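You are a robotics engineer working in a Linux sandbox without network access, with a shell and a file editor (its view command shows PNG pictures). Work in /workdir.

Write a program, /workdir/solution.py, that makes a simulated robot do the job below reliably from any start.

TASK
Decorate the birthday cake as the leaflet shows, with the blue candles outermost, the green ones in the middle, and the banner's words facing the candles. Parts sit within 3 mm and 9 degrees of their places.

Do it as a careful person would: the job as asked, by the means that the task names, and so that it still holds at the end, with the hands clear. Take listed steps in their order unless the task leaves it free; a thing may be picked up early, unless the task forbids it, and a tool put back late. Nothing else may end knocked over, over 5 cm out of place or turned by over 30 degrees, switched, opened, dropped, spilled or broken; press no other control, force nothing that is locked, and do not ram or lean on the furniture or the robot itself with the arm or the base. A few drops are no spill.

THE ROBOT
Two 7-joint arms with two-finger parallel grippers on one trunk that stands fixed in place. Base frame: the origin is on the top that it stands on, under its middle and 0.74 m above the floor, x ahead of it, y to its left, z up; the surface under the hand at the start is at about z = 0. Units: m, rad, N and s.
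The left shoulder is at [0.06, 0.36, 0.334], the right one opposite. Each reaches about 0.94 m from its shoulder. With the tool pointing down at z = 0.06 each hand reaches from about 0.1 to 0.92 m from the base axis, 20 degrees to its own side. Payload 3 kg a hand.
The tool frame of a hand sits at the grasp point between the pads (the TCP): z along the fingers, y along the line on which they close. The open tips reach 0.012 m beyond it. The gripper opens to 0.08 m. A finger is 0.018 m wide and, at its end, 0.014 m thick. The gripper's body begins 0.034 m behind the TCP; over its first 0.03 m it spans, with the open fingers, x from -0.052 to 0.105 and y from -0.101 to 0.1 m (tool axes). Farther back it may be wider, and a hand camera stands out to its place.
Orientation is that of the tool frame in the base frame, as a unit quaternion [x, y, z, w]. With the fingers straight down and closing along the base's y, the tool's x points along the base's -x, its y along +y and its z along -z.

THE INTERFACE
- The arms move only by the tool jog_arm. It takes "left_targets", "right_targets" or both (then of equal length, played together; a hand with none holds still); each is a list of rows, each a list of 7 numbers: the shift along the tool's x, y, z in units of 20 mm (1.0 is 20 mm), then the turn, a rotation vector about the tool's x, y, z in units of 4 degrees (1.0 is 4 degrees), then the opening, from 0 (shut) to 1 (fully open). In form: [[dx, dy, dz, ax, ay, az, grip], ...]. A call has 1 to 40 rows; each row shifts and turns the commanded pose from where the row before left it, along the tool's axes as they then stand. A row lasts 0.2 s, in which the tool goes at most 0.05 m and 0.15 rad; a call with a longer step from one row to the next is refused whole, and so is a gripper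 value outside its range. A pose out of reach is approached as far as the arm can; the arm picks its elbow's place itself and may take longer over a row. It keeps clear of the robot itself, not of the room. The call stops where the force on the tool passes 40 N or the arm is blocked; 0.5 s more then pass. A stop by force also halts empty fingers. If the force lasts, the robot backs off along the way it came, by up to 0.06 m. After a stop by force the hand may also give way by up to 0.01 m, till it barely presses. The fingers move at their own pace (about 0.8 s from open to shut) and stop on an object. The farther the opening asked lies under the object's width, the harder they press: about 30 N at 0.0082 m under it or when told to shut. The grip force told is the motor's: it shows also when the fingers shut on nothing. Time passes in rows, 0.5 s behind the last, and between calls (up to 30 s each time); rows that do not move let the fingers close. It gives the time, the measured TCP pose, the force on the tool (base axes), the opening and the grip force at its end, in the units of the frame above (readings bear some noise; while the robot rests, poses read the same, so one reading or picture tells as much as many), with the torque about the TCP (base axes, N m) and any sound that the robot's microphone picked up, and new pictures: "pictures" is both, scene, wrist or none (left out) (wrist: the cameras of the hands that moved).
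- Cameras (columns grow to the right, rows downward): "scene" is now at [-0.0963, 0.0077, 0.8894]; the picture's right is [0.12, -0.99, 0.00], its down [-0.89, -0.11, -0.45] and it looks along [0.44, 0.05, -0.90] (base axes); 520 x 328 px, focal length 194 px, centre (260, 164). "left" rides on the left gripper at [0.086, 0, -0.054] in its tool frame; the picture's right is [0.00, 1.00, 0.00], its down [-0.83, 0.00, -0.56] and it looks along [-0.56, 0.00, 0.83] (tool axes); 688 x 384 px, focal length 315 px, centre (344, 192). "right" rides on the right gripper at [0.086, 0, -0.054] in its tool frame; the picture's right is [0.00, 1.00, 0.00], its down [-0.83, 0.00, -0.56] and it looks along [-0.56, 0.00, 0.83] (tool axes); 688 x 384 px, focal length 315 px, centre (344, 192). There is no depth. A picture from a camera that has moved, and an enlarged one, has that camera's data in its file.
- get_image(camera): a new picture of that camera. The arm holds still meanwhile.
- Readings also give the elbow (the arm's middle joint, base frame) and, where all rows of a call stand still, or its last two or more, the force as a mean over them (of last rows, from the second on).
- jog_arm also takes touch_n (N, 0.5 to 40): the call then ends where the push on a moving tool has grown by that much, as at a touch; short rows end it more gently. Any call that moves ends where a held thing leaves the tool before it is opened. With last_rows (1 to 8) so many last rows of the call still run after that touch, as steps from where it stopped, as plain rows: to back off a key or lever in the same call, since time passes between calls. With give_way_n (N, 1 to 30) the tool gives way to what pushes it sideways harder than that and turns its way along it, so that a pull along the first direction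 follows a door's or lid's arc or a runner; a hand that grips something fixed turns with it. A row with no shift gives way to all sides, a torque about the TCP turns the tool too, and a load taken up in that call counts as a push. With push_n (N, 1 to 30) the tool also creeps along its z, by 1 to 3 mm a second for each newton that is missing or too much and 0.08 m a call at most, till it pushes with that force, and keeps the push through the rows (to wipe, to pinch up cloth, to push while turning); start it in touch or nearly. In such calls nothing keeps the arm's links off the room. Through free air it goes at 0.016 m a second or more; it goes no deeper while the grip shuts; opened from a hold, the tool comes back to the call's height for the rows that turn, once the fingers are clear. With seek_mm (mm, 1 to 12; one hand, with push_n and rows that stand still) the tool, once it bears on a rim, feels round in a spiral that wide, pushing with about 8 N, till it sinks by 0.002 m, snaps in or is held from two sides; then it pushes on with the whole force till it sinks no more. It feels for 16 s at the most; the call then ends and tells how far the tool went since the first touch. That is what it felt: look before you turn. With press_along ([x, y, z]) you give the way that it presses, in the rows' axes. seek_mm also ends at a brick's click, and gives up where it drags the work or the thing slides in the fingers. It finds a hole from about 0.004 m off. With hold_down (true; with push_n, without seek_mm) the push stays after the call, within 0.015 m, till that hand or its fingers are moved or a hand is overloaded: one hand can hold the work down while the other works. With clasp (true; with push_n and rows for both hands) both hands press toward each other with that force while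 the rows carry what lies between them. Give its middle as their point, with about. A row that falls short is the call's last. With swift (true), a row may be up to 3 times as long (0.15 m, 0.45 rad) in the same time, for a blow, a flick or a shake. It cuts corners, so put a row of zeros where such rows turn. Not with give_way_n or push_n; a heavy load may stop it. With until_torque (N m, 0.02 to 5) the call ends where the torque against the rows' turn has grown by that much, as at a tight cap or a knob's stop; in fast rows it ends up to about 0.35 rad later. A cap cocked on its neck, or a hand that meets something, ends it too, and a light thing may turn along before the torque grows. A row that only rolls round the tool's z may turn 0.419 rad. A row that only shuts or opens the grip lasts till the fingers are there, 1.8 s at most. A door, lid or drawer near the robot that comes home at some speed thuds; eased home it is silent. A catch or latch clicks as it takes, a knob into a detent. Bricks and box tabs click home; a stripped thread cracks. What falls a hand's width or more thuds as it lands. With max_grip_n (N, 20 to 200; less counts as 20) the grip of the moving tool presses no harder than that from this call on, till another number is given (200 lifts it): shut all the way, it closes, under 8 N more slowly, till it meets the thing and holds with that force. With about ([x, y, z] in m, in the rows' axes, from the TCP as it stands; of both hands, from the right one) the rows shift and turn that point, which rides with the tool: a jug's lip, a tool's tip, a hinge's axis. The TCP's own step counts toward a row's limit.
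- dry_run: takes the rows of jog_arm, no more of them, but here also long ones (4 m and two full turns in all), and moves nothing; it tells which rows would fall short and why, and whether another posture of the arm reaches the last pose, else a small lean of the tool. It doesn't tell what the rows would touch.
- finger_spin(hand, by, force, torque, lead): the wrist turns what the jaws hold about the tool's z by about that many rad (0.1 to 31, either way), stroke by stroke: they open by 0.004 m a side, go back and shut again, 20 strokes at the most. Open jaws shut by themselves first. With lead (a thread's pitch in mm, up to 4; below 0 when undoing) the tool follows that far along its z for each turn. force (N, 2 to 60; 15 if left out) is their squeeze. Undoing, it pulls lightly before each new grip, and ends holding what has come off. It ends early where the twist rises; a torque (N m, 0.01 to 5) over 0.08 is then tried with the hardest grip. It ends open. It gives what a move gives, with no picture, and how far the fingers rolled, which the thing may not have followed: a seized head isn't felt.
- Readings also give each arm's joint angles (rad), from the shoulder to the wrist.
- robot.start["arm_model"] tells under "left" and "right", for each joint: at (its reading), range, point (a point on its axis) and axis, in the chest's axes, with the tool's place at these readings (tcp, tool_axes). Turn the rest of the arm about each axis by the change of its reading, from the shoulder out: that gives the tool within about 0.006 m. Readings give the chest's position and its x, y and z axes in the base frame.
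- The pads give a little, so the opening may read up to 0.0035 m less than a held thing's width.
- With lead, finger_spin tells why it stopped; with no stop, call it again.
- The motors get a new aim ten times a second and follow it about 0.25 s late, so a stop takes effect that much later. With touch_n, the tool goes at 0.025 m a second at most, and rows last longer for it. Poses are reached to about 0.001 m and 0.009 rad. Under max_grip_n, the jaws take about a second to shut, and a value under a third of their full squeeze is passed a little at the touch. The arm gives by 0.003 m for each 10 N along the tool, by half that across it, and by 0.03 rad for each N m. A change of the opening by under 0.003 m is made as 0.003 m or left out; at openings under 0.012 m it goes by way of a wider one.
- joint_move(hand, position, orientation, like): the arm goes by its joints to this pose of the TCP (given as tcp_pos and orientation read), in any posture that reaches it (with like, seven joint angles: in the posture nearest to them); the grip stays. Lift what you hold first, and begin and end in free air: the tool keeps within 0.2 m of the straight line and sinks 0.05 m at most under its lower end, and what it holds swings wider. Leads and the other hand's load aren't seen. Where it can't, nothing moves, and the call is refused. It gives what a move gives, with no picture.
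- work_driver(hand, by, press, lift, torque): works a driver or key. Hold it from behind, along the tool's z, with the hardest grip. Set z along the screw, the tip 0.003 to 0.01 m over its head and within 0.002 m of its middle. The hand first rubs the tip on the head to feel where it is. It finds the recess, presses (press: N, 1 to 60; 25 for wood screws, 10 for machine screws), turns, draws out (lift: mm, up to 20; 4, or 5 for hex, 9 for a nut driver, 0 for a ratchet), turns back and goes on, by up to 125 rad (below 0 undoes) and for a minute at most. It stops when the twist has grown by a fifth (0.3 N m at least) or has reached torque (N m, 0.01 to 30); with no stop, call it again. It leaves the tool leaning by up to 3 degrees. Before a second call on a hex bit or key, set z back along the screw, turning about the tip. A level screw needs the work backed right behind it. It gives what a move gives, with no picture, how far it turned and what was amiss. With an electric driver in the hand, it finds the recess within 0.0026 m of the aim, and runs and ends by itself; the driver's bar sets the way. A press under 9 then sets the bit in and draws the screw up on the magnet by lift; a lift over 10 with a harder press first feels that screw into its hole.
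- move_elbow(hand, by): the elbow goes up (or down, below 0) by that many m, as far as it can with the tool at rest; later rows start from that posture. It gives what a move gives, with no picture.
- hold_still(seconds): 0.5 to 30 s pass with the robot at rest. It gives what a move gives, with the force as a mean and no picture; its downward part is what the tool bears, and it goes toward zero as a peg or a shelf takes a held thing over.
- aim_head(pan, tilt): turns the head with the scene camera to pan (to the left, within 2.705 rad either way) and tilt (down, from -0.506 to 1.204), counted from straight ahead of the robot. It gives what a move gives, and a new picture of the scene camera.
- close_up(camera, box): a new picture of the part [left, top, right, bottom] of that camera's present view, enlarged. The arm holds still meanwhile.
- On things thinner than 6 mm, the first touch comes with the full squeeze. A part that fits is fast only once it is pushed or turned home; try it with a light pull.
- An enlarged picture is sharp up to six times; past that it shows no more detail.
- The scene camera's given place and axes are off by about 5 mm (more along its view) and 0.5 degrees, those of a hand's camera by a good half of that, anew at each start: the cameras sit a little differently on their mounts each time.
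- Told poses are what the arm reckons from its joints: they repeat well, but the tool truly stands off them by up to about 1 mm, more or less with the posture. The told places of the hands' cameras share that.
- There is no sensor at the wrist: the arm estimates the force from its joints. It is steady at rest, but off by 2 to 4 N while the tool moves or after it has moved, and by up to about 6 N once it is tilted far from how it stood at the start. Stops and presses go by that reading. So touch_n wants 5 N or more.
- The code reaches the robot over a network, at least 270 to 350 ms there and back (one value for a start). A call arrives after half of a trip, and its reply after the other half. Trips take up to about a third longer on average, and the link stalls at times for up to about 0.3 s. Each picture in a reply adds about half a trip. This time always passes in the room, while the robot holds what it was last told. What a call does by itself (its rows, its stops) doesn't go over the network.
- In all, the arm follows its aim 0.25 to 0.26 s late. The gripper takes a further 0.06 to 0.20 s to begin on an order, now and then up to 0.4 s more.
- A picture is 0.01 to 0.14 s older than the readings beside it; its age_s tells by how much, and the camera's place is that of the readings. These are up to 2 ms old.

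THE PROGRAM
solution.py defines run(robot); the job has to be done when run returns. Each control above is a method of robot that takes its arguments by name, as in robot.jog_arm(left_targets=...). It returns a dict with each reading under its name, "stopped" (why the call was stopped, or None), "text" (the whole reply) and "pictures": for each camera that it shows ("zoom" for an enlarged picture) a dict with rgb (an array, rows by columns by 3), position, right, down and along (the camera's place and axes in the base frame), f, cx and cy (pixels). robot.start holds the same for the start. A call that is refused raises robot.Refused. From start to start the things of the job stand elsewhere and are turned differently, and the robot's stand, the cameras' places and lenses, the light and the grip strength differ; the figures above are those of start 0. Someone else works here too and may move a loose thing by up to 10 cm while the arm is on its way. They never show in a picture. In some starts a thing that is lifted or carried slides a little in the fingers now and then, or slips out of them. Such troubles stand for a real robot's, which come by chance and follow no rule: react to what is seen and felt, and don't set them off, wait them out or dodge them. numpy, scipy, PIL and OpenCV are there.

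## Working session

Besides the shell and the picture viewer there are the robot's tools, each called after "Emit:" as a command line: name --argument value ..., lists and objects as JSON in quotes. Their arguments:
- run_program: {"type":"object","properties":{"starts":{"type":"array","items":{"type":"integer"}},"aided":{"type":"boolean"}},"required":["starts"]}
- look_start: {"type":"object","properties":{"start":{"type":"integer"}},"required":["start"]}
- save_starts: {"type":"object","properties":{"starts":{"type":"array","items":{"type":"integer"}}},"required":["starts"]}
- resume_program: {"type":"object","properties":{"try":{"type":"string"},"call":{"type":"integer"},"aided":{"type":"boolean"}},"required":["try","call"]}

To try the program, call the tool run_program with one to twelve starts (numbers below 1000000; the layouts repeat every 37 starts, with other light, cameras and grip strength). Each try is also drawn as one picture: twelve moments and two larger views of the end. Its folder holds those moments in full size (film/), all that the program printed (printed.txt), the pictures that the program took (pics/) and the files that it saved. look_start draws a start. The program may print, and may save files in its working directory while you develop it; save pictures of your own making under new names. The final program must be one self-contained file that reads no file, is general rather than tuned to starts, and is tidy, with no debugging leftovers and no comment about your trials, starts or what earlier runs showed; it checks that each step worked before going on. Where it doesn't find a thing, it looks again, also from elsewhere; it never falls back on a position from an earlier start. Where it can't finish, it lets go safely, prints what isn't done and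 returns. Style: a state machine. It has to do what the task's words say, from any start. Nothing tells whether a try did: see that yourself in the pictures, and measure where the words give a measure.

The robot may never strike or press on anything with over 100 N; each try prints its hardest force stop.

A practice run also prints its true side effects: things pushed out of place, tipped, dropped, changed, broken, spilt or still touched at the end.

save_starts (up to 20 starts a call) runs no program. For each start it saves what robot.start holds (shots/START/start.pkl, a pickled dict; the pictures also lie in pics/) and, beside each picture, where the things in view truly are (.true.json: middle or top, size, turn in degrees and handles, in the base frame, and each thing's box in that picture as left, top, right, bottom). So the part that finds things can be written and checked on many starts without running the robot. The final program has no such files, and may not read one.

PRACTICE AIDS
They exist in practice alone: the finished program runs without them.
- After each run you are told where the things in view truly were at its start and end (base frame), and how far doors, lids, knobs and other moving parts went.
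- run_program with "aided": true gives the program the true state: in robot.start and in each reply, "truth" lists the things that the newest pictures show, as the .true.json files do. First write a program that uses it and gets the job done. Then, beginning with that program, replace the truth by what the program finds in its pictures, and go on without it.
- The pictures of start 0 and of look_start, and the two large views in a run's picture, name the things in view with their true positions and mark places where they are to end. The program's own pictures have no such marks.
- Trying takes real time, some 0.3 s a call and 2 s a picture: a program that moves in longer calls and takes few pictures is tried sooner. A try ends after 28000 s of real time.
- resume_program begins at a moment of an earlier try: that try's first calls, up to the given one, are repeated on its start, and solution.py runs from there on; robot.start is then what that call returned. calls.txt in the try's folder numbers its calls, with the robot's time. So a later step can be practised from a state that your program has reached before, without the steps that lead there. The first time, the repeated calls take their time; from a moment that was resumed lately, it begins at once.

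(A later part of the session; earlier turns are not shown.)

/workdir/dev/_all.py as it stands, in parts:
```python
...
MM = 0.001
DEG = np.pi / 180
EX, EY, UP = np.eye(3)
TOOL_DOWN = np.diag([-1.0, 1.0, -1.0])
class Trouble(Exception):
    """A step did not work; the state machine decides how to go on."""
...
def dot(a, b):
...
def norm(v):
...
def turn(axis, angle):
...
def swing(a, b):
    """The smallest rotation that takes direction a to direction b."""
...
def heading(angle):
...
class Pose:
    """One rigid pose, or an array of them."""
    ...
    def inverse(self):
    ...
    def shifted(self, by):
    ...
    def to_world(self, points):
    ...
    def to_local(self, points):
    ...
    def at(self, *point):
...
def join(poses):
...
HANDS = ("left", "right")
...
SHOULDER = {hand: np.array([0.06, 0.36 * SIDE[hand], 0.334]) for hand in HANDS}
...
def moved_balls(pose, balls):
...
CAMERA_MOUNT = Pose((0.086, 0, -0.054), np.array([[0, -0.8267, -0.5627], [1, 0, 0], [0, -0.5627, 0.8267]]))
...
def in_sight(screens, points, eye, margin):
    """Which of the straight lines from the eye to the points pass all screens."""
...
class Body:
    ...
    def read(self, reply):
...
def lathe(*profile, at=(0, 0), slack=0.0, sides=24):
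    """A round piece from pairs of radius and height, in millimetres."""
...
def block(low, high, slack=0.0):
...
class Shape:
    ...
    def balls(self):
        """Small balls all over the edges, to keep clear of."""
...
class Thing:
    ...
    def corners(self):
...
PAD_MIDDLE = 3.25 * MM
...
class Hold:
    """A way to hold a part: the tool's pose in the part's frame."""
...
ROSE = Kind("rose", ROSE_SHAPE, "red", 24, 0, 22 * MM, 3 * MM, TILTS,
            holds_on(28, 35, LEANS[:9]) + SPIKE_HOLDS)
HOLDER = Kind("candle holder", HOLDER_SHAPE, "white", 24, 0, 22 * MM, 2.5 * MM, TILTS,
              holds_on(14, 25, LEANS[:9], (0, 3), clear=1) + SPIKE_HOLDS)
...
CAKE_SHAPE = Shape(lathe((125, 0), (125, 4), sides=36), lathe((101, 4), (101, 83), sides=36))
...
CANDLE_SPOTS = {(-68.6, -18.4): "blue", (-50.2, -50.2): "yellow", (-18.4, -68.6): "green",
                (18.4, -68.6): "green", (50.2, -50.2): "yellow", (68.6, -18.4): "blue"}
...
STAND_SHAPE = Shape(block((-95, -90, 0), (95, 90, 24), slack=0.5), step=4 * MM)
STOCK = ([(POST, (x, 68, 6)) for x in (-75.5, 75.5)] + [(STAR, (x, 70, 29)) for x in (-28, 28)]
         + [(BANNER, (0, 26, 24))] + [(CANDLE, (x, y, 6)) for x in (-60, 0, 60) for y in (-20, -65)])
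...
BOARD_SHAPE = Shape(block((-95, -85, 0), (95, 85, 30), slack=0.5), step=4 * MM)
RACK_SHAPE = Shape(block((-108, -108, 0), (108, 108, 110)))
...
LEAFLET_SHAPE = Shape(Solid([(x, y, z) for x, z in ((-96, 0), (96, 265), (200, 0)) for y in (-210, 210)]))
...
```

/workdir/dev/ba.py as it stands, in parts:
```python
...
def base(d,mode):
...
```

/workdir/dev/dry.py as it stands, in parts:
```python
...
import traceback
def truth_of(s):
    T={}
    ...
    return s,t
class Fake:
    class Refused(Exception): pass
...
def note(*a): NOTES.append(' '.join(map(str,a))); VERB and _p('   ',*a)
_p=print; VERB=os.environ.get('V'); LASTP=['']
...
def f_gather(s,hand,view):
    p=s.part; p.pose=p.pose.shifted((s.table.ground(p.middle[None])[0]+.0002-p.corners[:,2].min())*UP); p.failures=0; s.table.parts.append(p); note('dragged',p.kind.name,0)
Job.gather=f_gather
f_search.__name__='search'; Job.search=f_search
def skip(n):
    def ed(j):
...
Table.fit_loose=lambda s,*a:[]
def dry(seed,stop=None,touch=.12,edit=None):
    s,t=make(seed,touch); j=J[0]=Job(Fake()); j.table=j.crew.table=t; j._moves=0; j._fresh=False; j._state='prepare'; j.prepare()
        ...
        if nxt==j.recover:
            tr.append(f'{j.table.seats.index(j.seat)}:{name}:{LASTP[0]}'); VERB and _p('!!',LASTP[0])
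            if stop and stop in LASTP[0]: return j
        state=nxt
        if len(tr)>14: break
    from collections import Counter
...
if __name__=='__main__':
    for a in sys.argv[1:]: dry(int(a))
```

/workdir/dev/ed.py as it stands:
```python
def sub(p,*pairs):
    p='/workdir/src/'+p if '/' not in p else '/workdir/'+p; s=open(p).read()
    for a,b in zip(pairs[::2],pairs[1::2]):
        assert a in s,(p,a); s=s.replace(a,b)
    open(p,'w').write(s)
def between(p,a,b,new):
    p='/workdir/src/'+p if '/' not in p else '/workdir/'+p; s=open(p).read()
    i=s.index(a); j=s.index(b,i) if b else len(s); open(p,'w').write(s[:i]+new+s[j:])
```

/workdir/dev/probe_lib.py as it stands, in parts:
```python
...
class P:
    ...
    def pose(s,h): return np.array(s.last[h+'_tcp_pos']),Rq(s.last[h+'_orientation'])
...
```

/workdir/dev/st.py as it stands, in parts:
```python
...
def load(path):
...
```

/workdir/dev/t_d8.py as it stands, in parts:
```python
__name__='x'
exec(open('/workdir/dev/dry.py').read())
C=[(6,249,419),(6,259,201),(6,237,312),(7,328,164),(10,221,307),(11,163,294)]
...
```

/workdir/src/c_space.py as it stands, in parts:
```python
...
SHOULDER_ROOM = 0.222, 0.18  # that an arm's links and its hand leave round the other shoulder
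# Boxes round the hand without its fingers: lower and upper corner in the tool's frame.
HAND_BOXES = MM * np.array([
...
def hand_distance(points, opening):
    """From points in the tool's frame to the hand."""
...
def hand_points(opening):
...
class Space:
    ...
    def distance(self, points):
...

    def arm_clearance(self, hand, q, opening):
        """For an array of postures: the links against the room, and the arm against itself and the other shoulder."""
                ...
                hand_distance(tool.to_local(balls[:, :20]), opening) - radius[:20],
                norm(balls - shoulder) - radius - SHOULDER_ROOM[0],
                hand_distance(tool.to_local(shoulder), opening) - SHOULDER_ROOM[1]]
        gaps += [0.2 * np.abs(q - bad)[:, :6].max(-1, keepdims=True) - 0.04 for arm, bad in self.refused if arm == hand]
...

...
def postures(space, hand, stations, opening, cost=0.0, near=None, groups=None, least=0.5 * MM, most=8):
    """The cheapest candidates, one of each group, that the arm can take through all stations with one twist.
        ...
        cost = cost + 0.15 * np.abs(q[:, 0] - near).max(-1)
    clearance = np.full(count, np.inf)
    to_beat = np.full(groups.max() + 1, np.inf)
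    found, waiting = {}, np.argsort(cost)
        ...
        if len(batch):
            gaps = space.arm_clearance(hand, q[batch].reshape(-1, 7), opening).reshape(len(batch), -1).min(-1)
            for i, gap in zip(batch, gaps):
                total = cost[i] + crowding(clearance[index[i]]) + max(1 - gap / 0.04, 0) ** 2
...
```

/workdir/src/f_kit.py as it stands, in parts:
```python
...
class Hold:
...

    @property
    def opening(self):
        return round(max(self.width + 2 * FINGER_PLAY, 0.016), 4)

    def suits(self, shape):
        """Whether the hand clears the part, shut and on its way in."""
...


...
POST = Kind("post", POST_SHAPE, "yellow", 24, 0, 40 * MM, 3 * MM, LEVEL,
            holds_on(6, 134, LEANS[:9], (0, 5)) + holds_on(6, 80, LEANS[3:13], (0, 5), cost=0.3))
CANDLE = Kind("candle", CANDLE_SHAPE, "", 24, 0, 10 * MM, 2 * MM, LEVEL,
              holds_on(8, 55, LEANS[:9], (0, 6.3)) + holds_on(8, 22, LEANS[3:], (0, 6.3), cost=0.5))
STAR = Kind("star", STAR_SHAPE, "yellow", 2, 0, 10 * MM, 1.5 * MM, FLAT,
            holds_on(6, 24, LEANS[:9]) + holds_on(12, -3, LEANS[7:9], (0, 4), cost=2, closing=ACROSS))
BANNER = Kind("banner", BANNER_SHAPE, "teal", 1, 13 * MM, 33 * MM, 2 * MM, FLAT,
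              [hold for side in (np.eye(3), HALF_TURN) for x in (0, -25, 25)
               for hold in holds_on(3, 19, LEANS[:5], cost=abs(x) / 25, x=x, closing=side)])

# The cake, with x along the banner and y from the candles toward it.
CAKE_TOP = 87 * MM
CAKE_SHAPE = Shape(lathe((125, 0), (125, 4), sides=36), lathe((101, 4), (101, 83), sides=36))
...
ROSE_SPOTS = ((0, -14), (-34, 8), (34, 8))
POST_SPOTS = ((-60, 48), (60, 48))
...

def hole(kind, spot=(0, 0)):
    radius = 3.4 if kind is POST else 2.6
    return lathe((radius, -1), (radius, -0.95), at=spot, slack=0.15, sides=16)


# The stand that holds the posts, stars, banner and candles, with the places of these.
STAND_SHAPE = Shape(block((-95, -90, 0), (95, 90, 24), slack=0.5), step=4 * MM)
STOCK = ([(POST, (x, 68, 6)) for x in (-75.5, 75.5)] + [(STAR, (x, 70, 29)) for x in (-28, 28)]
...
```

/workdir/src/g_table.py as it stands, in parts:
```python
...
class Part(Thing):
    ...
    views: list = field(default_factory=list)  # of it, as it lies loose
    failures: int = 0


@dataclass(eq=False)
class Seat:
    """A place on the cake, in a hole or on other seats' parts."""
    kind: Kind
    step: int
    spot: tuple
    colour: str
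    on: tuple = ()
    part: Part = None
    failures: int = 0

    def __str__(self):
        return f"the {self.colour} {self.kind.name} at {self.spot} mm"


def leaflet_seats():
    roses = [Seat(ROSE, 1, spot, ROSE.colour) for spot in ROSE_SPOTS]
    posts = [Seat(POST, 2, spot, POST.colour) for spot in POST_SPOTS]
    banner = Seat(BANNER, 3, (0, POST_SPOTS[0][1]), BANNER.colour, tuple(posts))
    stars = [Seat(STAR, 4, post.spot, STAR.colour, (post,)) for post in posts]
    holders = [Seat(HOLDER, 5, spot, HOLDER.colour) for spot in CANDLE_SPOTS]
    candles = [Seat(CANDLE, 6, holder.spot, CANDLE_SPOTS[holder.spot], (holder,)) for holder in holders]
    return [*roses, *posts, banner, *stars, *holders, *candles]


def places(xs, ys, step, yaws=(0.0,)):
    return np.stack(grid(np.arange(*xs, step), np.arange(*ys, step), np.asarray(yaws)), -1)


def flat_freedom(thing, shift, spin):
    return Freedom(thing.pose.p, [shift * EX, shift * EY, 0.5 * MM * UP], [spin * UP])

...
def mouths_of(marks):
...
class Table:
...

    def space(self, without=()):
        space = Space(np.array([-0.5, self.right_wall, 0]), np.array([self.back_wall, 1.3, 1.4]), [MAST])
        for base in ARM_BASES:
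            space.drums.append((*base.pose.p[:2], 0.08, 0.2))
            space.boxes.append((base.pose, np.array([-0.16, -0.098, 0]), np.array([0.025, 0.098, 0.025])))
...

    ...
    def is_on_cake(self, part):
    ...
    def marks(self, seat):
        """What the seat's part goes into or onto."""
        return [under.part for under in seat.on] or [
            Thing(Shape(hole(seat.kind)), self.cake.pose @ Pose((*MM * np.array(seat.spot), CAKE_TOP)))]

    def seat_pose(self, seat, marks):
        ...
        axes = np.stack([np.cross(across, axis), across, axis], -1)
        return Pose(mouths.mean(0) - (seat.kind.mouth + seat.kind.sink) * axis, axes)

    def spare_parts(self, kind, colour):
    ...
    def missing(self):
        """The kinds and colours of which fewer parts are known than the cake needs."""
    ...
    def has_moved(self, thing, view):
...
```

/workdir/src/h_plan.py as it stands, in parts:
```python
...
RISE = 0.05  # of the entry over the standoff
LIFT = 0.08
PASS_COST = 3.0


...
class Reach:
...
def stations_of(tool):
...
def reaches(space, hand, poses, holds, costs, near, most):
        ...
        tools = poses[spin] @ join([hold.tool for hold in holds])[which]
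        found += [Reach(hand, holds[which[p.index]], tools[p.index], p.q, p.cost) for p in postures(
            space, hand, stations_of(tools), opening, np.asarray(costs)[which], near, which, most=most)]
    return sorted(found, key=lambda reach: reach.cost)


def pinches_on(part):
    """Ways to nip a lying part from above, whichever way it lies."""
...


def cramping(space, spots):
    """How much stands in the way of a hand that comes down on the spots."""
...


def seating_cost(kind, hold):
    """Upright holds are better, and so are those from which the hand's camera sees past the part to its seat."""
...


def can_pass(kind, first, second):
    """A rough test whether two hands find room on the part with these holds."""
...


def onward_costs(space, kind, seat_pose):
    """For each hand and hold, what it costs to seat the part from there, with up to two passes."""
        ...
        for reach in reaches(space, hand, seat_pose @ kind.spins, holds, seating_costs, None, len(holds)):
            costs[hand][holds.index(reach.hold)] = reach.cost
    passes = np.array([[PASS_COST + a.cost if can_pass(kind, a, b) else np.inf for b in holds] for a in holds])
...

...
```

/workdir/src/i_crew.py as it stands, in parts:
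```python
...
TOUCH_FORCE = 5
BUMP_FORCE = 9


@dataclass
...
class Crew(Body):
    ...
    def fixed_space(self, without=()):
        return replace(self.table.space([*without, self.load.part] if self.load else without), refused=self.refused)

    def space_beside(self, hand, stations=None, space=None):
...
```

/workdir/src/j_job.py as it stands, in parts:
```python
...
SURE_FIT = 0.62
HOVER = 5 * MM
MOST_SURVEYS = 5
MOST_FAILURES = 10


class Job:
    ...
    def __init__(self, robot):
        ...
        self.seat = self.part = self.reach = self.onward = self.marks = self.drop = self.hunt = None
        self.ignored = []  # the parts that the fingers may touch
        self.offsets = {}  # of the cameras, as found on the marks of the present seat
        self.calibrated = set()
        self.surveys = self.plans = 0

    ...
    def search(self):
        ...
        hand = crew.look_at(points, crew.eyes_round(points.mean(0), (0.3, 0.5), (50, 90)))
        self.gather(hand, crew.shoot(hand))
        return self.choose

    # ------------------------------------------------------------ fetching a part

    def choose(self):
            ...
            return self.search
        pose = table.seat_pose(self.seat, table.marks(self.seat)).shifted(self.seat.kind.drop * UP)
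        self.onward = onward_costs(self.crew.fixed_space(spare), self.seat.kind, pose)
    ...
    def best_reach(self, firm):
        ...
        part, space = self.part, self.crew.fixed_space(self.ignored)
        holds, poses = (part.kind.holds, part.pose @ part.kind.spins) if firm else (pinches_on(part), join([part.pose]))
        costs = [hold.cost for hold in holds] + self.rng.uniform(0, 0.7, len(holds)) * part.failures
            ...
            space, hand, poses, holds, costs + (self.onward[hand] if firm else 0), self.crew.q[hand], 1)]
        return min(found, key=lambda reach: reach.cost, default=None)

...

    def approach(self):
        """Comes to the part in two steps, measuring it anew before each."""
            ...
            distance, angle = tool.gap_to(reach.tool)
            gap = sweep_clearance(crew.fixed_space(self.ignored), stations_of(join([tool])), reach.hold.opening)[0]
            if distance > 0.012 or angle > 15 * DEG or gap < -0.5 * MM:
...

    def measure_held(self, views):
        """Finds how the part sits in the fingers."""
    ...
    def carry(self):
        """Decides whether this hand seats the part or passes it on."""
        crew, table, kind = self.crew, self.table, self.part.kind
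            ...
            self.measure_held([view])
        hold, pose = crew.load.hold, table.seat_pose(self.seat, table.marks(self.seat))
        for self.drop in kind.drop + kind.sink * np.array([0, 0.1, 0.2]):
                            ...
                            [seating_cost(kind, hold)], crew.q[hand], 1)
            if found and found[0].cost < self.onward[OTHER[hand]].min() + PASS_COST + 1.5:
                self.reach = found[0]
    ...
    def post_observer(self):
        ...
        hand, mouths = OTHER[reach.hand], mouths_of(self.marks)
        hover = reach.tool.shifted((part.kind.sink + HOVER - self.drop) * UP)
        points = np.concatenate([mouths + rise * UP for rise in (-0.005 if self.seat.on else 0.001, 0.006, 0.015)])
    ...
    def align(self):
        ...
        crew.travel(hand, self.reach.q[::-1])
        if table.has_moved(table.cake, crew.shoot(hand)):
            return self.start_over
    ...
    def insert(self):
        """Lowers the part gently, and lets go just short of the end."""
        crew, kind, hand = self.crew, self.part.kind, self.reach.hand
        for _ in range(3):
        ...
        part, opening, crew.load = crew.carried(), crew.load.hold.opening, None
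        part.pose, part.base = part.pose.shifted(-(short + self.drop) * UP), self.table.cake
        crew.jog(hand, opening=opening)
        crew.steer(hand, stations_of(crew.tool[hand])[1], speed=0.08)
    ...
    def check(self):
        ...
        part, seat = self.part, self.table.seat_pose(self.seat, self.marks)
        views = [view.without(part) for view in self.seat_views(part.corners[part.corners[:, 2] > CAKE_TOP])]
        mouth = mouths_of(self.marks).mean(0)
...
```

```bash
cd /workdir; cat > /tmp/e.py <<'E'
exec(open('/workdir/dev/ed.py').read())
between('h_plan.py','def pinches_on','def cramping','''def pinches(space, hand, part, near, rng, count=700):
    """Reaches that nip a lying part from above, whichever way it lies: good enough to drag it."""
    points, centre = part.pose.to_world(part.shape.balls[:, :3]), part.pose.at(*part.shape.centroid)
    found = []
    for width in (0.024, 0.036, 0.05, 0.07):
        opening = Hold(Pose(), width, 0.0).opening
        yaw, lean, roll, along, across = rng.uniform(-1, 1, (5, count)) * [[np.pi], [0.9], [0.12], [0.006], [0.5]]
        axes = turn(UP, yaw) @ turn(EY, lean) @ turn(EX, roll) @ TOOL_DOWN
        across *= width - 0.02
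        tools = Pose(centre, axes) @ Pose(np.stack([along, across, np.full(count, -PAD_MIDDLE)], -1))
        lowest = tools.to_world(hand_points(opening))[..., 2].min(-1)
        tools = tools.shifted((points[:, 2].min() + 2 * MM - lowest)[:, None] * UP)
        local, core = tools.to_local(points), tools.to_local(centre[None])[:, 0]
        play = np.min([hand_distance(local + back * UP, opening).min(-1) for back in (0, 0.012, 0.025)], axis=0)
        fits = (play > 2.5 * MM) & (np.abs(core[:, 0]) < 6 * MM) & (core[:, 2] < 11 * MM)
        cost = 2 * np.abs(tools.y @ part.pose.z) + lean ** 2 + 40 * np.abs(across) + 100 * np.abs(core[:, 0])
        standoff = stations_of(tools)[1]
        entry = standoff.shifted(RISE * UP + rng.normal(size=(count, 3)) * (0.05, 0.05, 0.01))
        cost = np.where(fits, cost + 5 * norm(entry.p - standoff.p), np.inf)
        for p in postures(space, hand, [entry, standoff, tools, standoff, entry], opening, cost, near, most=1):
            found.append(Reach(hand, Hold(part.pose.inverse() @ tools[p.index], width, 0.0, False),
                               tools[p.index], p.q, p.cost))
    return found


''')
sub('c_space.py','''    def arm_clearance(self, hand, q, opening):''','''    def arm_clearance(self, hand, q, opening, slack=0.0):''',
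'''radius - SHOULDER_ROOM[0],''','''radius - SHOULDER_ROOM[0] + slack,''','''opening) - SHOULDER_ROOM[1]]''','''opening) - SHOULDER_ROOM[1] + slack]''',
'''            gaps = space.arm_clearance(hand, q[batch].reshape(-1, 7), opening).reshape(len(batch), -1).min(-1)
''','''            gaps = space.arm_clearance(hand, q[batch].reshape(-1, 7), opening, np.tile(slack, (len(batch), 1)))
            gaps = gaps.reshape(len(batch), -1).min(-1)
''','''    clearance = np.full(count, np.inf)
    to_beat''','''    clearance, slack = np.full(count, np.inf), np.zeros((len(stations), 1))
    slack[1:-1] = SHOULDER_SLACK
    to_beat''','''# Boxes round the hand without''','''SHOULDER_SLACK = 0.085  # by so much less in moves along straight lines
# Boxes round the hand without''')
sub('g_table.py','0.08, 0.2))','0.103, 0.14))')
between('j_job.py','''        holds, poses = (part.kind''','''        return min(found, key''','''        costs = [hold.cost + self.rng.uniform(0, 0.7) * part.failures for hold in part.kind.holds]
        found = []
        for hand, near in self.crew.q.items():
            if firm:
                found += reaches(space, hand, part.pose @ part.kind.spins, part.kind.holds, costs + self.onward[hand], near, 1)
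            else:
                found += pinches(space, hand, part, near, self.rng)
''')
s=open('/workdir/dev/dry.py').read()
i=s.index('def truth_of'); k=s.index('class Fake')
s=s[:i]+'''TABLES=pickle.load(open('/workdir/dev/tables.pkl','rb'))
def make(seed,touch=0):
    rng=np.random.default_rng(seed); s=seed%100; var=seed//100; D=TABLES[s]
    t=Table(np.random.default_rng(0)); t.cake=Thing(CAKE_SHAPE,Pose(*D['cake'])@Pose(R=turn(UP,np.array(var*np.pi/2))))
    t.stand=Thing(STAND_SHAPE,Pose(*D['stand'])); t.boards=[Thing(RACK_SHAPE if r else BOARD_SHAPE,Pose(*p)) for r,p in D['boards']]
    t.leaflets=[Thing(LEAFLET_SHAPE,Pose(*p)) for p in D['leaflets']]; t.back_wall,t.right_wall=D['walls']
    t.clutter=[Thing(Shape(block((-c[0]/MM,-c[1]/MM,0),c/MM)),Pose(*p)) for c,p in D['clutter']]
    cols=list(rng.permutation(list(CANDLE_SPOTS.values())))
    t.parts=[Part(k.shape,t.stand.pose@Pose(MM*np.array(at)),k,k.colour or cols.pop(),t.stand) for k,at in STOCK]
    L=list(D['loose'])
    while sum(r for r,_ in L)<3: L.append((True,(np.array([.2,.0,.04]),turn(EY,np.array(2.5)))))
    while len(L)<9: L.append((False,(np.array([.2,.08,.001]),turn(EY,np.array(68*DEG)))))
    for r,p in L:
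        k=ROSE if r else HOLDER; pose=Pose(*p); c=pose.at(*k.shape.middle)
        for _ in range(30 if var else 0):
            R=turn(UP,rng.uniform(0,7))@pose.R; new=Pose(c-R@k.shape.middle+rng.normal(size=3)*(.012,.012,0),R); sp=t.space()
            if replace(sp,low=sp.low-UP).distance(new.to_world(k.shape.balls[:,:3])).min()>0 and pose.to_world(k.shape.corners)[:,2].min()<.003: pose=new; break
        t.parts.append(Part(k.shape,pose,k,k.colour))
    return s,t
'''+s[k:]
open('/workdir/dev/dry.py','w').write(s)
E
python /tmp/e.py; cat > dev/t_d6.py <<'E'
__name__='x'
exec(open('/workdir/dev/dry.py').read())
for seed in [s+100*int(sys.argv[1]) for s in TABLES]:
    s,t=make(seed); j=J[0]=Job(Fake()); j.table=j.crew.table=t
    j.onward={h:np.zeros(1) for h in HANDS}; out=[]
    loose=[p for p in t.parts if not p.base]; t0=time.process_time()
    for j.part in loose:
        j.ignored=[j.part]; r=j.best_reach(True); k='F'
        if not r: r=j.best_reach(False); k='p'
        if not r: j.ignored=loose; r=j.best_reach(False); k='n'
        out.append(k+f'{r.cost:.0f}' if r else f'X{j.part.kind.name[0]}{(j.part.middle/MM).round().astype(int).tolist()}')
    _p(seed,' '.join(out),round(time.process_time()-t0),flush=True)
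E
export OMP_NUM_THREADS=1; python dev/t_d6.py 0 > /tmp/a0 2>&1 & python dev/t_d6.py 1 > /tmp/a1 2>&1; wait; cat /tmp/a0 /tmp/a1
```

```text
0 F1 F0 F1 p3 p2 F2 F1 F1 F1 13
1 F1 F0 F0 F1 Xc[174, 368, 13] p2 p4 p2 F1 29
2 F1 F0 F0 p2 p2 p3 p2 F1 p2 30
3 F0 F0 F2 F1 n2 p4 F2 p3 p3 24
4 F0 F0 F0 F0 F1 p2 F1 F0 F0 16
5 p2 F0 p4 F1 p3 p2 F1 F0 F0 42
6 F0 F0 F0 F1 F0 p4 p4 F0 p2 29
8 F0 F1 F0 F1 p3 F0 F1 F2 p3 22
9 F1 F0 F1 p2 p2 p4 F1 p2 F1 30
11 Xr[684, 249, 21] F0 p2 F0 p3 F2 F1 F1 F2 22
13 F0 F0 F1 p2 p4 p3 F0 p4 p3 39
17 p2 p3 F0 F0 p3 p3 p2 F0 F0 26
18 F0 F0 F0 F1 p2 p3 F0 F1 Xc[178, -368, 13] 24
19 F0 F0 F0 F0 F0 F1 F1 p2 F0 13
100 F0 F0 F1 p2 p2 p3 F0 p2 F1 24
101 F0 F0 F0 p4 Xc[173, 378, 13] F1 p5 F1 F1 22
102 F1 F0 F0 p3 F1 p4 F2 p2 p2 29
103 p3 F0 F3 F1 p5 F1 F2 n3 p3 23
104 F0 F0 F0 F1 F0 p2 p2 F0 F1 21
105 p3 F0 F1 p4 F2 F1 F2 p1 F0 32
106 F0 F0 F0 p2 F1 p2 p3 F1 p2 36
108 F0 p3 F0 p4 p4 F0 F1 F1 F1 24
109 F1 F0 F2 p2 p3 p4 F0 p4 F1 27
111 F1 F0 p3 F0 p3 p4 F1 p3 F0 32
113 F0 F0 F2 F1 p4 F1 p4 p5 p2 27
117 p5 F1 F0 F1 p3 p2 p3 F0 F0 21
118 F0 F0 F0 p2 p3 F1 F0 p3 Xc[199, -364, 13] 36
119 F0 F1 F0 F1 F2 p3 p3 F1 p3 31
```

```bash
cd /workdir; cat > /tmp/e.py <<'E'
exec(open('/workdir/dev/ed.py').read())
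# ---- seats in the stand
between('f_kit.py','def hole(','# The stand that holds','''def hole(kind, spot=(0, 0)):
    radius = {POST: 3.4, CANDLE: 4.4}.get(kind, 2.6)
    return lathe((radius, -1), (radius, -0.95), at=spot, slack=0.15, sides=16)


''')
sub('f_kit.py','STAND_SHAPE = Shape(','STAND_TOP, STAND_SINK = 25 * MM, 19 * MM\nSTAND_SHAPE = Shape(')
between('g_table.py','''    failures: int = 0


@dataclass(eq=False)
class Seat''','def places(','''    failures: int = 0
    is_stuck: bool = None  # whether it lies where no fingers get at it


@dataclass(eq=False)
class Seat:
    """A place on the cake, in a hole or on other seats' parts, or else a hole in the stand."""
    kind: Kind
    spot: tuple
    colour: str
    on: tuple = ()
    in_stand: bool = False
    part: Part = None
    failures: int = 0

    @property
    def sink(self):
        return STAND_SINK if self.in_stand else self.kind.sink

    def __str__(self):
        return f"the {self.colour} {self.kind.name} " + ("in the stand" if self.in_stand else f"at {self.spot} mm")


def leaflet_seats():
    roses = [Seat(ROSE, spot, ROSE.colour) for spot in ROSE_SPOTS]
    posts = [Seat(POST, spot, POST.colour) for spot in POST_SPOTS]
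    banner = Seat(BANNER, (0, POST_SPOTS[0][1]), BANNER.colour, tuple(posts))
    stars = [Seat(STAR, post.spot, STAR.colour, (post,)) for post in posts]
    holders = [Seat(HOLDER, spot, HOLDER.colour) for spot in CANDLE_SPOTS]
    candles = [Seat(CANDLE, holder.spot, CANDLE_SPOTS[holder.spot], (holder,)) for holder in holders]
    return [*roses, *posts, banner, *stars, *holders, *candles]


''')
sub('g_table.py','0.103, 0.14))','0.08, 0.14))',
'''        return [under.part for under in seat.on] or [
            Thing(Shape(hole(seat.kind)), self.cake.pose @ Pose((*MM * np.array(seat.spot), CAKE_TOP)))]
''','''        mouth = Pose((*MM * np.array(seat.spot), STAND_TOP if seat.in_stand else CAKE_TOP))
        return [under.part for under in seat.on] or [Thing(Shape(hole(seat.kind)), self.base_of(seat).pose @ mouth)]

    def base_of(self, seat):
        return self.stand if seat.in_stand else self.cake

    def home_of(self, part):
        """The seat in the stand that a part stands in."""
        return Seat(part.kind, tuple(self.stand.pose.inverse().at(*part.pose.p)[:2] / MM), part.colour, in_stand=True)
''','(seat.kind.mouth + seat.kind.sink) * axis','(seat.kind.mouth + seat.sink) * axis',
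'''    def space(self, without=()):''','''    @property
    def loose_parts(self):
        return [part for part in self.parts if not part.base]

    def space(self, without=()):''')
sub('i_crew.py','''        return replace(self.table.space([*without, self.load.part] if self.load else without), refused=self.refused)
''','''        space = self.table.space([*without, self.load.part] if self.load else without)
        return replace(space, drums=space.drums + BASE_ROOMS, refused=self.refused)
''','BUMP_FORCE = 9\n','''BUMP_FORCE = 9
BASE_ROOMS = [(*shoulder[:2], 0.103, 0.14) for shoulder in SHOULDER.values()]  # that the robot keeps its hands out of
''')
# ---- planning
sub('h_plan.py','''        found += [Reach(hand, holds[which[p.index]], tools[p.index], p.q, p.cost) for p in postures(
            space, hand, stations_of(tools), opening, np.asarray(costs)[which], near, which, most=most)]
''','''        cost = np.broadcast_to(costs, (len(poses.p), len(holds)))[spin, which]
        found += [Reach(hand, holds[which[p.index]], tools[p.index], p.q, p.cost)
                  for p in postures(space, hand, stations_of(tools), opening, cost, near, which, most=most)]
''','LIFT = 0.08\n','LIFT = 0.08\nHOVER = 5 * MM  # of a part over its seat\n',
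'''        entry = standoff.shifted(RISE * UP + rng.normal(size=(count, 3)) * (0.05, 0.05, 0.01))
''','''        entry = somewhere_above(standoff, rng)
''','''def pinches(''','''def somewhere_above(tools, rng):
    return tools.shifted(RISE * UP + rng.normal(size=tools.p.shape) * (0.05, 0.05, 0.01))


def pinches(''',
'''def seating_cost(kind, hold):''','''def rake_stroke(table, space, hand, load, part, rng, count=4000):
    """A posture and the tool poses from there on with which a held stick sweeps a part into the open, or None."""
    centre = part.pose.at(*part.shape.centroid)
    bearing, slope, spin = rng.uniform(-np.pi, np.pi, (3, count))
    lean, lead, push = rng.uniform((0, 0.012, 0.035), (1.1, 0.04, 0.08), (count, 3)).T[..., None]
    way, axis = heading(bearing), np.cos(lean) * UP + np.sin(lean) * heading(slope)
    spot = np.array([*centre[:2], part.corners[:, 2].min()])
    tips = spot - lead * way + 0.01 * UP - 0.005 * axis / np.cos(lean)
    start = Pose(tips, swing(UP, axis) @ turn(UP, spin)) @ load.hold.tool
    above = start.shifted(0.035 * UP)
    stroke = [start.shifted(share * (lead + push) * way) for share in (0, 0.25, 0.5, 0.75, 1)]
    path = [somewhere_above(above, rng), above, *stroke, stroke[-1].shifted(0.035 * UP)]
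    path.append(somewhere_above(path[-1], rng))
    cost = sum(cramping(space, spot + share * push * way) for share in (0.4, 1))
    cost += np.abs(dot(axis, way)) - lean[:, 0] + 30 * lead[:, 0] + 5 * norm(path[0].p - above.p)
    stick = moved_balls(load.hold.tool.inverse(), load.part.shape.balls)[::2, :3]
    for tools, touched in zip(path, [[]] * 3 + [[part]] * 6):
        live = np.nonzero(np.isfinite(cost))[0]
        gaps = table.space([load.part, *touched]).distance(tools[live].to_world(stick)).min(-1, initial=1)
        cost[live[gaps < 1.5 * MM]] = np.inf
    for posture in postures(space, hand, path, load.hold.opening, cost, least=3 * MM, most=1):
        return posture.q, [tools[posture.index] for tools in path[1:]]
    return None


def seating_cost(kind, hold):''',
'''def can_pass(''','''def seat_reaches(table, space, hand, seat, holds, drop, near=None):
    """The best reach for each of the holds at which a part is let go so far above its seat."""
    marks = table.marks(seat)
    poses = table.seat_pose(seat, marks) @ seat.kind.spins
    hovering = poses.shifted((seat.sink + HOVER) * UP)[:, None] @ join([hold.tool for hold in holds])
    eyes = (hovering @ CAMERA_MOUNT).p.reshape(-1, 3)
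    screens = table.screens(marks + table.spare_parts(seat.kind, seat.colour))
    seen = np.mean([in_sight(screens, eyes, mouth + 3 * MM * UP, 2 * MM) for mouth in mouths_of(marks)], axis=0)
    costs = [seating_cost(seat.kind, hold) for hold in holds] + 2.5 * (1 - seen).reshape(-1, len(holds))
    return reaches(space, hand, poses.shifted(drop * UP), holds, costs, near, len(holds))


def can_pass(''')
between('h_plan.py','def onward_costs(','''            costs[hand][holds.index''','''def onward_costs(table, space, seat):
    """For each hand and hold, what it costs to seat the part from there, with up to two passes."""
    kind, holds = seat.kind, seat.kind.holds
    costs = {hand: np.full(len(holds), np.inf) for hand in HANDS}
    for hand in HANDS:
        for reach in seat_reaches(table, space, hand, seat, holds, kind.drop):
''')
# ---- the job
sub('j_job.py','HOVER = 5 * MM\n','','MOST_FAILURES = 10\n','MOST_FAILURES = 10\nMOST_STROKES = 24\n',
 'self.surveys = self.plans = 0','self.surveys = self.plans = self.strokes = 0',
'''        self.gather(hand, crew.shoot(hand))
        return self.choose

    # ------------------------------------------------------------ fetching''','''        self.gather(hand, crew.shoot(hand))
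        return self.carry if crew.load else self.choose

    # ------------------------------------------------------------ fetching''')
between('j_job.py','''        pose = table.seat_pose(self.seat, table.marks(self.seat)).shifted(self.seat.kind.drop''','''    def approach(self):''','''        self.choice = [part for part in spare if table.is_on_cake(part)] or spare
        sticks = [part for kind in STICKS for part in table.parts if part.kind is kind and part.base is table.stand]
        if all(part.is_stuck for part in self.choice) and sticks and self.strokes < MOST_STROKES:
            self.strokes += 1
            self.choice = [min(sticks, key=lambda part: part.failures)]
            self.seat = table.home_of(self.choice[0])
        self.onward = onward_costs(table, self.crew.fixed_space(self.choice), self.seat)
        return self.plan

    def best_reach(self, part, ignored, onward=None):
        """The best way for either hand to take the part, or None. Without onward costs a pinch will do."""
        space, holds, found = self.crew.fixed_space(ignored), part.kind.holds, []
        costs = [hold.cost + self.rng.uniform(0, 0.7) * part.failures for hold in holds]
        for hand, near in self.crew.q.items():
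            if onward:
                found += reaches(space, hand, part.pose @ part.kind.spins, holds, costs + onward[hand], near, 1)
            else:
                found += pinches(space, hand, part, near, self.rng)
        return min(found, key=lambda reach: reach.cost, default=None)

    def plan(self):
        """Chooses the part, the hand and the hold. If no part offers a firm hold, one is to be dragged."""
        self.plans += 1
        choice = sorted(self.choice, key=lambda part: (part.failures, part is not self.part))
        loose = [part for part in choice if not part.base]
        ways = [(part, [part], self.onward) for part in choice if part.base or part.failures % 4 < 3]
        ways += [(part, [part, *nudged], None) for nudged in ([], self.table.loose_parts) for part in loose]
        for self.part, self.ignored, onward in ways if self.plans < 6 else ():
            self.reach = self.best_reach(self.part, self.ignored, onward)
            if self.reach:
                return self.approach
        for part in loose:
            part.is_stuck = True
        raise Trouble(f"no hand gets at the {self.seat.kind.name}")

''')
sub('j_job.py','''        self.ignored = []''','''        self.choice = []  # the parts that would do for the seat
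        self.ignored = []''',
'''stations_of(join([tool])), reach.hold.opening)[0]''','''stations_of(join([tool]))[1:3], reach.hold.opening)[0]''',
'''    def measure_held(self, views):''','''    def stuck_part(self):
        """A loose part that no fingers get at, or None."""
        others = [part for part in self.table.loose_parts if part is not self.part]
        for part in others:
            if part.is_stuck is None:
                part.is_stuck = not self.best_reach(part, others)
            if part.is_stuck:
                return part
        return None

    def rake(self):
        """Sweeps a part out of its corner with the stick that is in the hand."""
        crew, part, hand = self.crew, self.stuck_part(), self.crew.load.hand
        self.strokes += 1
        stroke = rake_stroke(self.table, crew.fixed_space([part]), hand, crew.load, part, self.rng)
        if not stroke:
            self.strokes += 3
            return self.hand_over
        stations, (above, *sweep, up, away) = stroke
        crew.travel(hand, stations)
        crew.steer(hand, above, speed=0.1)
        if crew.steer(hand, *sweep, speed=0.025, touch_n=BUMP_FORCE):
            up, away = crew.tool[hand].shifted(0.035 * UP), crew.tool[hand].shifted(LIFT * UP)
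        crew.steer(hand, up, speed=0.1)
        self.forget(part)
        self.gather(hand, crew.shoot(hand))
        crew.steer(hand, away, speed=0.1)
        return self.carry

    def measure_held(self, views):''',
'''        """Decides whether this hand seats the part or passes it on."""''','''        """Decides whether this hand seats the part or passes it on, or first rakes with it."""''')
between('j_job.py','''        hold, pose = crew.load.hold, table.seat_pose''','''            if found and found[0].cost''','''        if kind in STICKS and self.strokes < MOST_STROKES:
            if table.missing() and self.hunt.looks < 3:
                return self.search
            if self.stuck_part():
                return self.rake
        for self.drop in kind.drop + self.seat.sink * np.array([0, 0.1, 0.2]):
            found = seat_reaches(table, crew.fixed_space(), hand, self.seat, [crew.load.hold], self.drop, crew.q[hand])
''')
s=open('/workdir/src/j_job.py').read()
s=s.replace('part.kind.sink','self.seat.sink').replace('kind.sink','sink').replace('''crew, kind, hand = self.crew, self.part.kind, self.reach.hand''','''crew, kind, sink, hand = self.crew, self.part.kind, self.seat.sink, self.reach.hand''')
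s=s.replace('if table.has_moved(table.cake, crew.shoot(','if table.has_moved(table.base_of(self.seat), crew.shoot(').replace('* UP), self.table.cake\n','* UP), self.table.base_of(self.seat)\n')
s=s.replace('part.corners[:, 2] > CAKE_TOP])','part.corners[:, 2] > part.base.corners[:, 2].max()])')
open('/workdir/src/j_job.py','w').write(s)
sub('f_kit.py','''
# The cake, with x along''','''STICKS = POST, CANDLE  # that can serve as a rake

# The cake, with x along''')
sub('dev/dry.py','''    p=s.part; p.pose=p.pose.shifted(''','''    if s._state=='rake':
        p=s._forgot; tip=s.crew.carried().pose.p; d=(tip-p.middle)*(1,1,0); p.pose=p.pose.shifted(.4*d); p.is_stuck=None; s.table.parts.append(p); note('raked',p.kind.name,(p.middle/MM).round()); return
    p=s.part; p.is_stuck=None; p.pose=p.pose.shifted(''','''Job.gather=f_gather
''','''Job.gather=f_gather; _forget=Job.forget
def f_forget(s,p): s._forgot=p; _forget(s,p)
Job.forget=f_forget
''',"j.table.seats.index(j.seat)","j.seat.kind.name[:8]}{j.seat.spot","    for a in sys.argv[1:]: dry(int(a))","""    for a in sys.argv[1:]:
        a,lo,hi=(a.split(':')+['0','20'])[:3] if a.count(':')!=1 else a.split(':')+['20']
        dry(int(a),edit=skip(int(lo)),upto=int(hi))""","edit=None):","edit=None,upto=20):","        if len(tr)>14: break","        if len(tr)>8 or upto<20 and j.table.seats[upto-1].part: break")
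E
python /tmp/e.py; grep -n "kind.sink\|\.step\b" src/*.py; dev/dd.sh 1:3:4 11:0:3 18:3:4 
```

```text
src/e_fit.py:59:        self.solids, self.step = solids, step
src/e_fit.py:68:            samples = solid.edge_samples(self.step)
src/e_fit.py:190:            score += (near - CHANCE_SUPPORT) @ outline.lengths[every] * every.step
src/g_table.py:32:        return STAND_SINK if self.in_stand else self.kind.sink
src/j_job.py:30:            state = self.step(state)
```

```bash
cd /workdir; cat dev/dd.sh; ls -la /tmp/dry/ | tail -20; wc -l src/*.py dev/*.py | tail -50; tail -n 20 /tmp/dry/1*.txt | head -60
```

```text
#!/bin/bash
# dd.sh seeds... : two dry runs at a time
cd /workdir; export OMP_NUM_THREADS=1; mkdir -p /tmp/dry; printf '%s\n' "$@" | xargs -P2 -I{} sh -c 'python dev/dry.py {} > /tmp/dry/{}.txt 2>&1'; for s in "$@"; do tail -n 14 /tmp/dry/$s.txt; done
total 24
drwxr-xr-x 2 agent agent 4096 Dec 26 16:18 .
drwxrwxrwt 5 root  root  4096 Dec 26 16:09 ..
-rw-r--r-- 1 agent agent  579 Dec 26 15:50 0.txt
-rw-r--r-- 1 agent agent  512 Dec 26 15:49 1.txt
-rw-r--r-- 1 agent agent    0 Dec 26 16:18 11:0:3.txt
-rw-r--r-- 1 agent agent    0 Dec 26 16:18 18:3:4.txt
-rw-r--r-- 1 agent agent    0 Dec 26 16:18 1:3:4.txt
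-rw-r--r-- 1 agent agent  500 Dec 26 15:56 2.txt
-rw-r--r-- 1 agent agent 1896 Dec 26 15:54 3.txt
   152 src/i_crew.py
   534 src/j_job.py
  2451 dev/_all.py
    57 dev/ba.py
   102 dev/dry.py
     8 dev/ed.py
    19 dev/fk0.py
     9 dev/fm.py
    99 dev/hooks.py
    75 dev/kin.py
    38 dev/lib.py
     7 dev/meas.py
    30 dev/mk_tables.py
    12 dev/mont.py
    27 dev/p1.py
    47 dev/p2.py
    27 dev/p3.py
    48 dev/p4.py
    25 dev/p5.py
    15 dev/p6.py
    11 dev/pk.py
    29 dev/probe2.py
    44 dev/probe3.py
    39 dev/probe_lib.py
     9 dev/rec.py
     5 dev/st.py
    24 dev/t_d1.py
    16 dev/t_d2.py
     9 dev/t_d3.py
    17 dev/t_d4.py
    11 dev/t_d5.py
    12 dev/t_d6.py
    12 dev/t_d7.py
    18 dev/t_d8.py
    23 dev/t_dim.py
    21 dev/t_fit.py
    19 dev/t_jog.py
    17 dev/t_k1.py
    37 dev/t_k2.py
    11 dev/t_pad.py
    33 dev/t_pad2.py
    39 dev/t_pad3.py
    21 dev/t_ref.py
    19 dev/t_rose.py
     7 dev/t_s0.py
    15 dev/t_s1.py
    17 dev/t_s2.py
    31 dev/t_s3.py
    23 dev/t_wall.py
  6136 total
==> /tmp/dry/1.txt <==
seed 1 lay 1 yaw 92 done 12 cpu 176 passes 8 moves 92 {'choose': 71, 'plan': 47, 'approach': 13, 'hand_over': 16, 'align': 14, 'drag': 12}
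    T 10 2:plan:no hand gets at the rose
    T 5 13:plan:no hand gets at the candle holder
    N 1 poor view measure_held align rose  [  0. 102.]
    N 2 jog clearance approach star  -1.4
    N 1 poor view measure_held align star  [88.  0.]
    N 2 jog out of range approach  -0.02
    N 3 dragged candle holder  0
    N 1 poor view register align candle holder  [14.  0.]

==> /tmp/dry/11:0:3.txt <==

==> /tmp/dry/18:3:4.txt <==

==> /tmp/dry/1:3:4.txt <==
```

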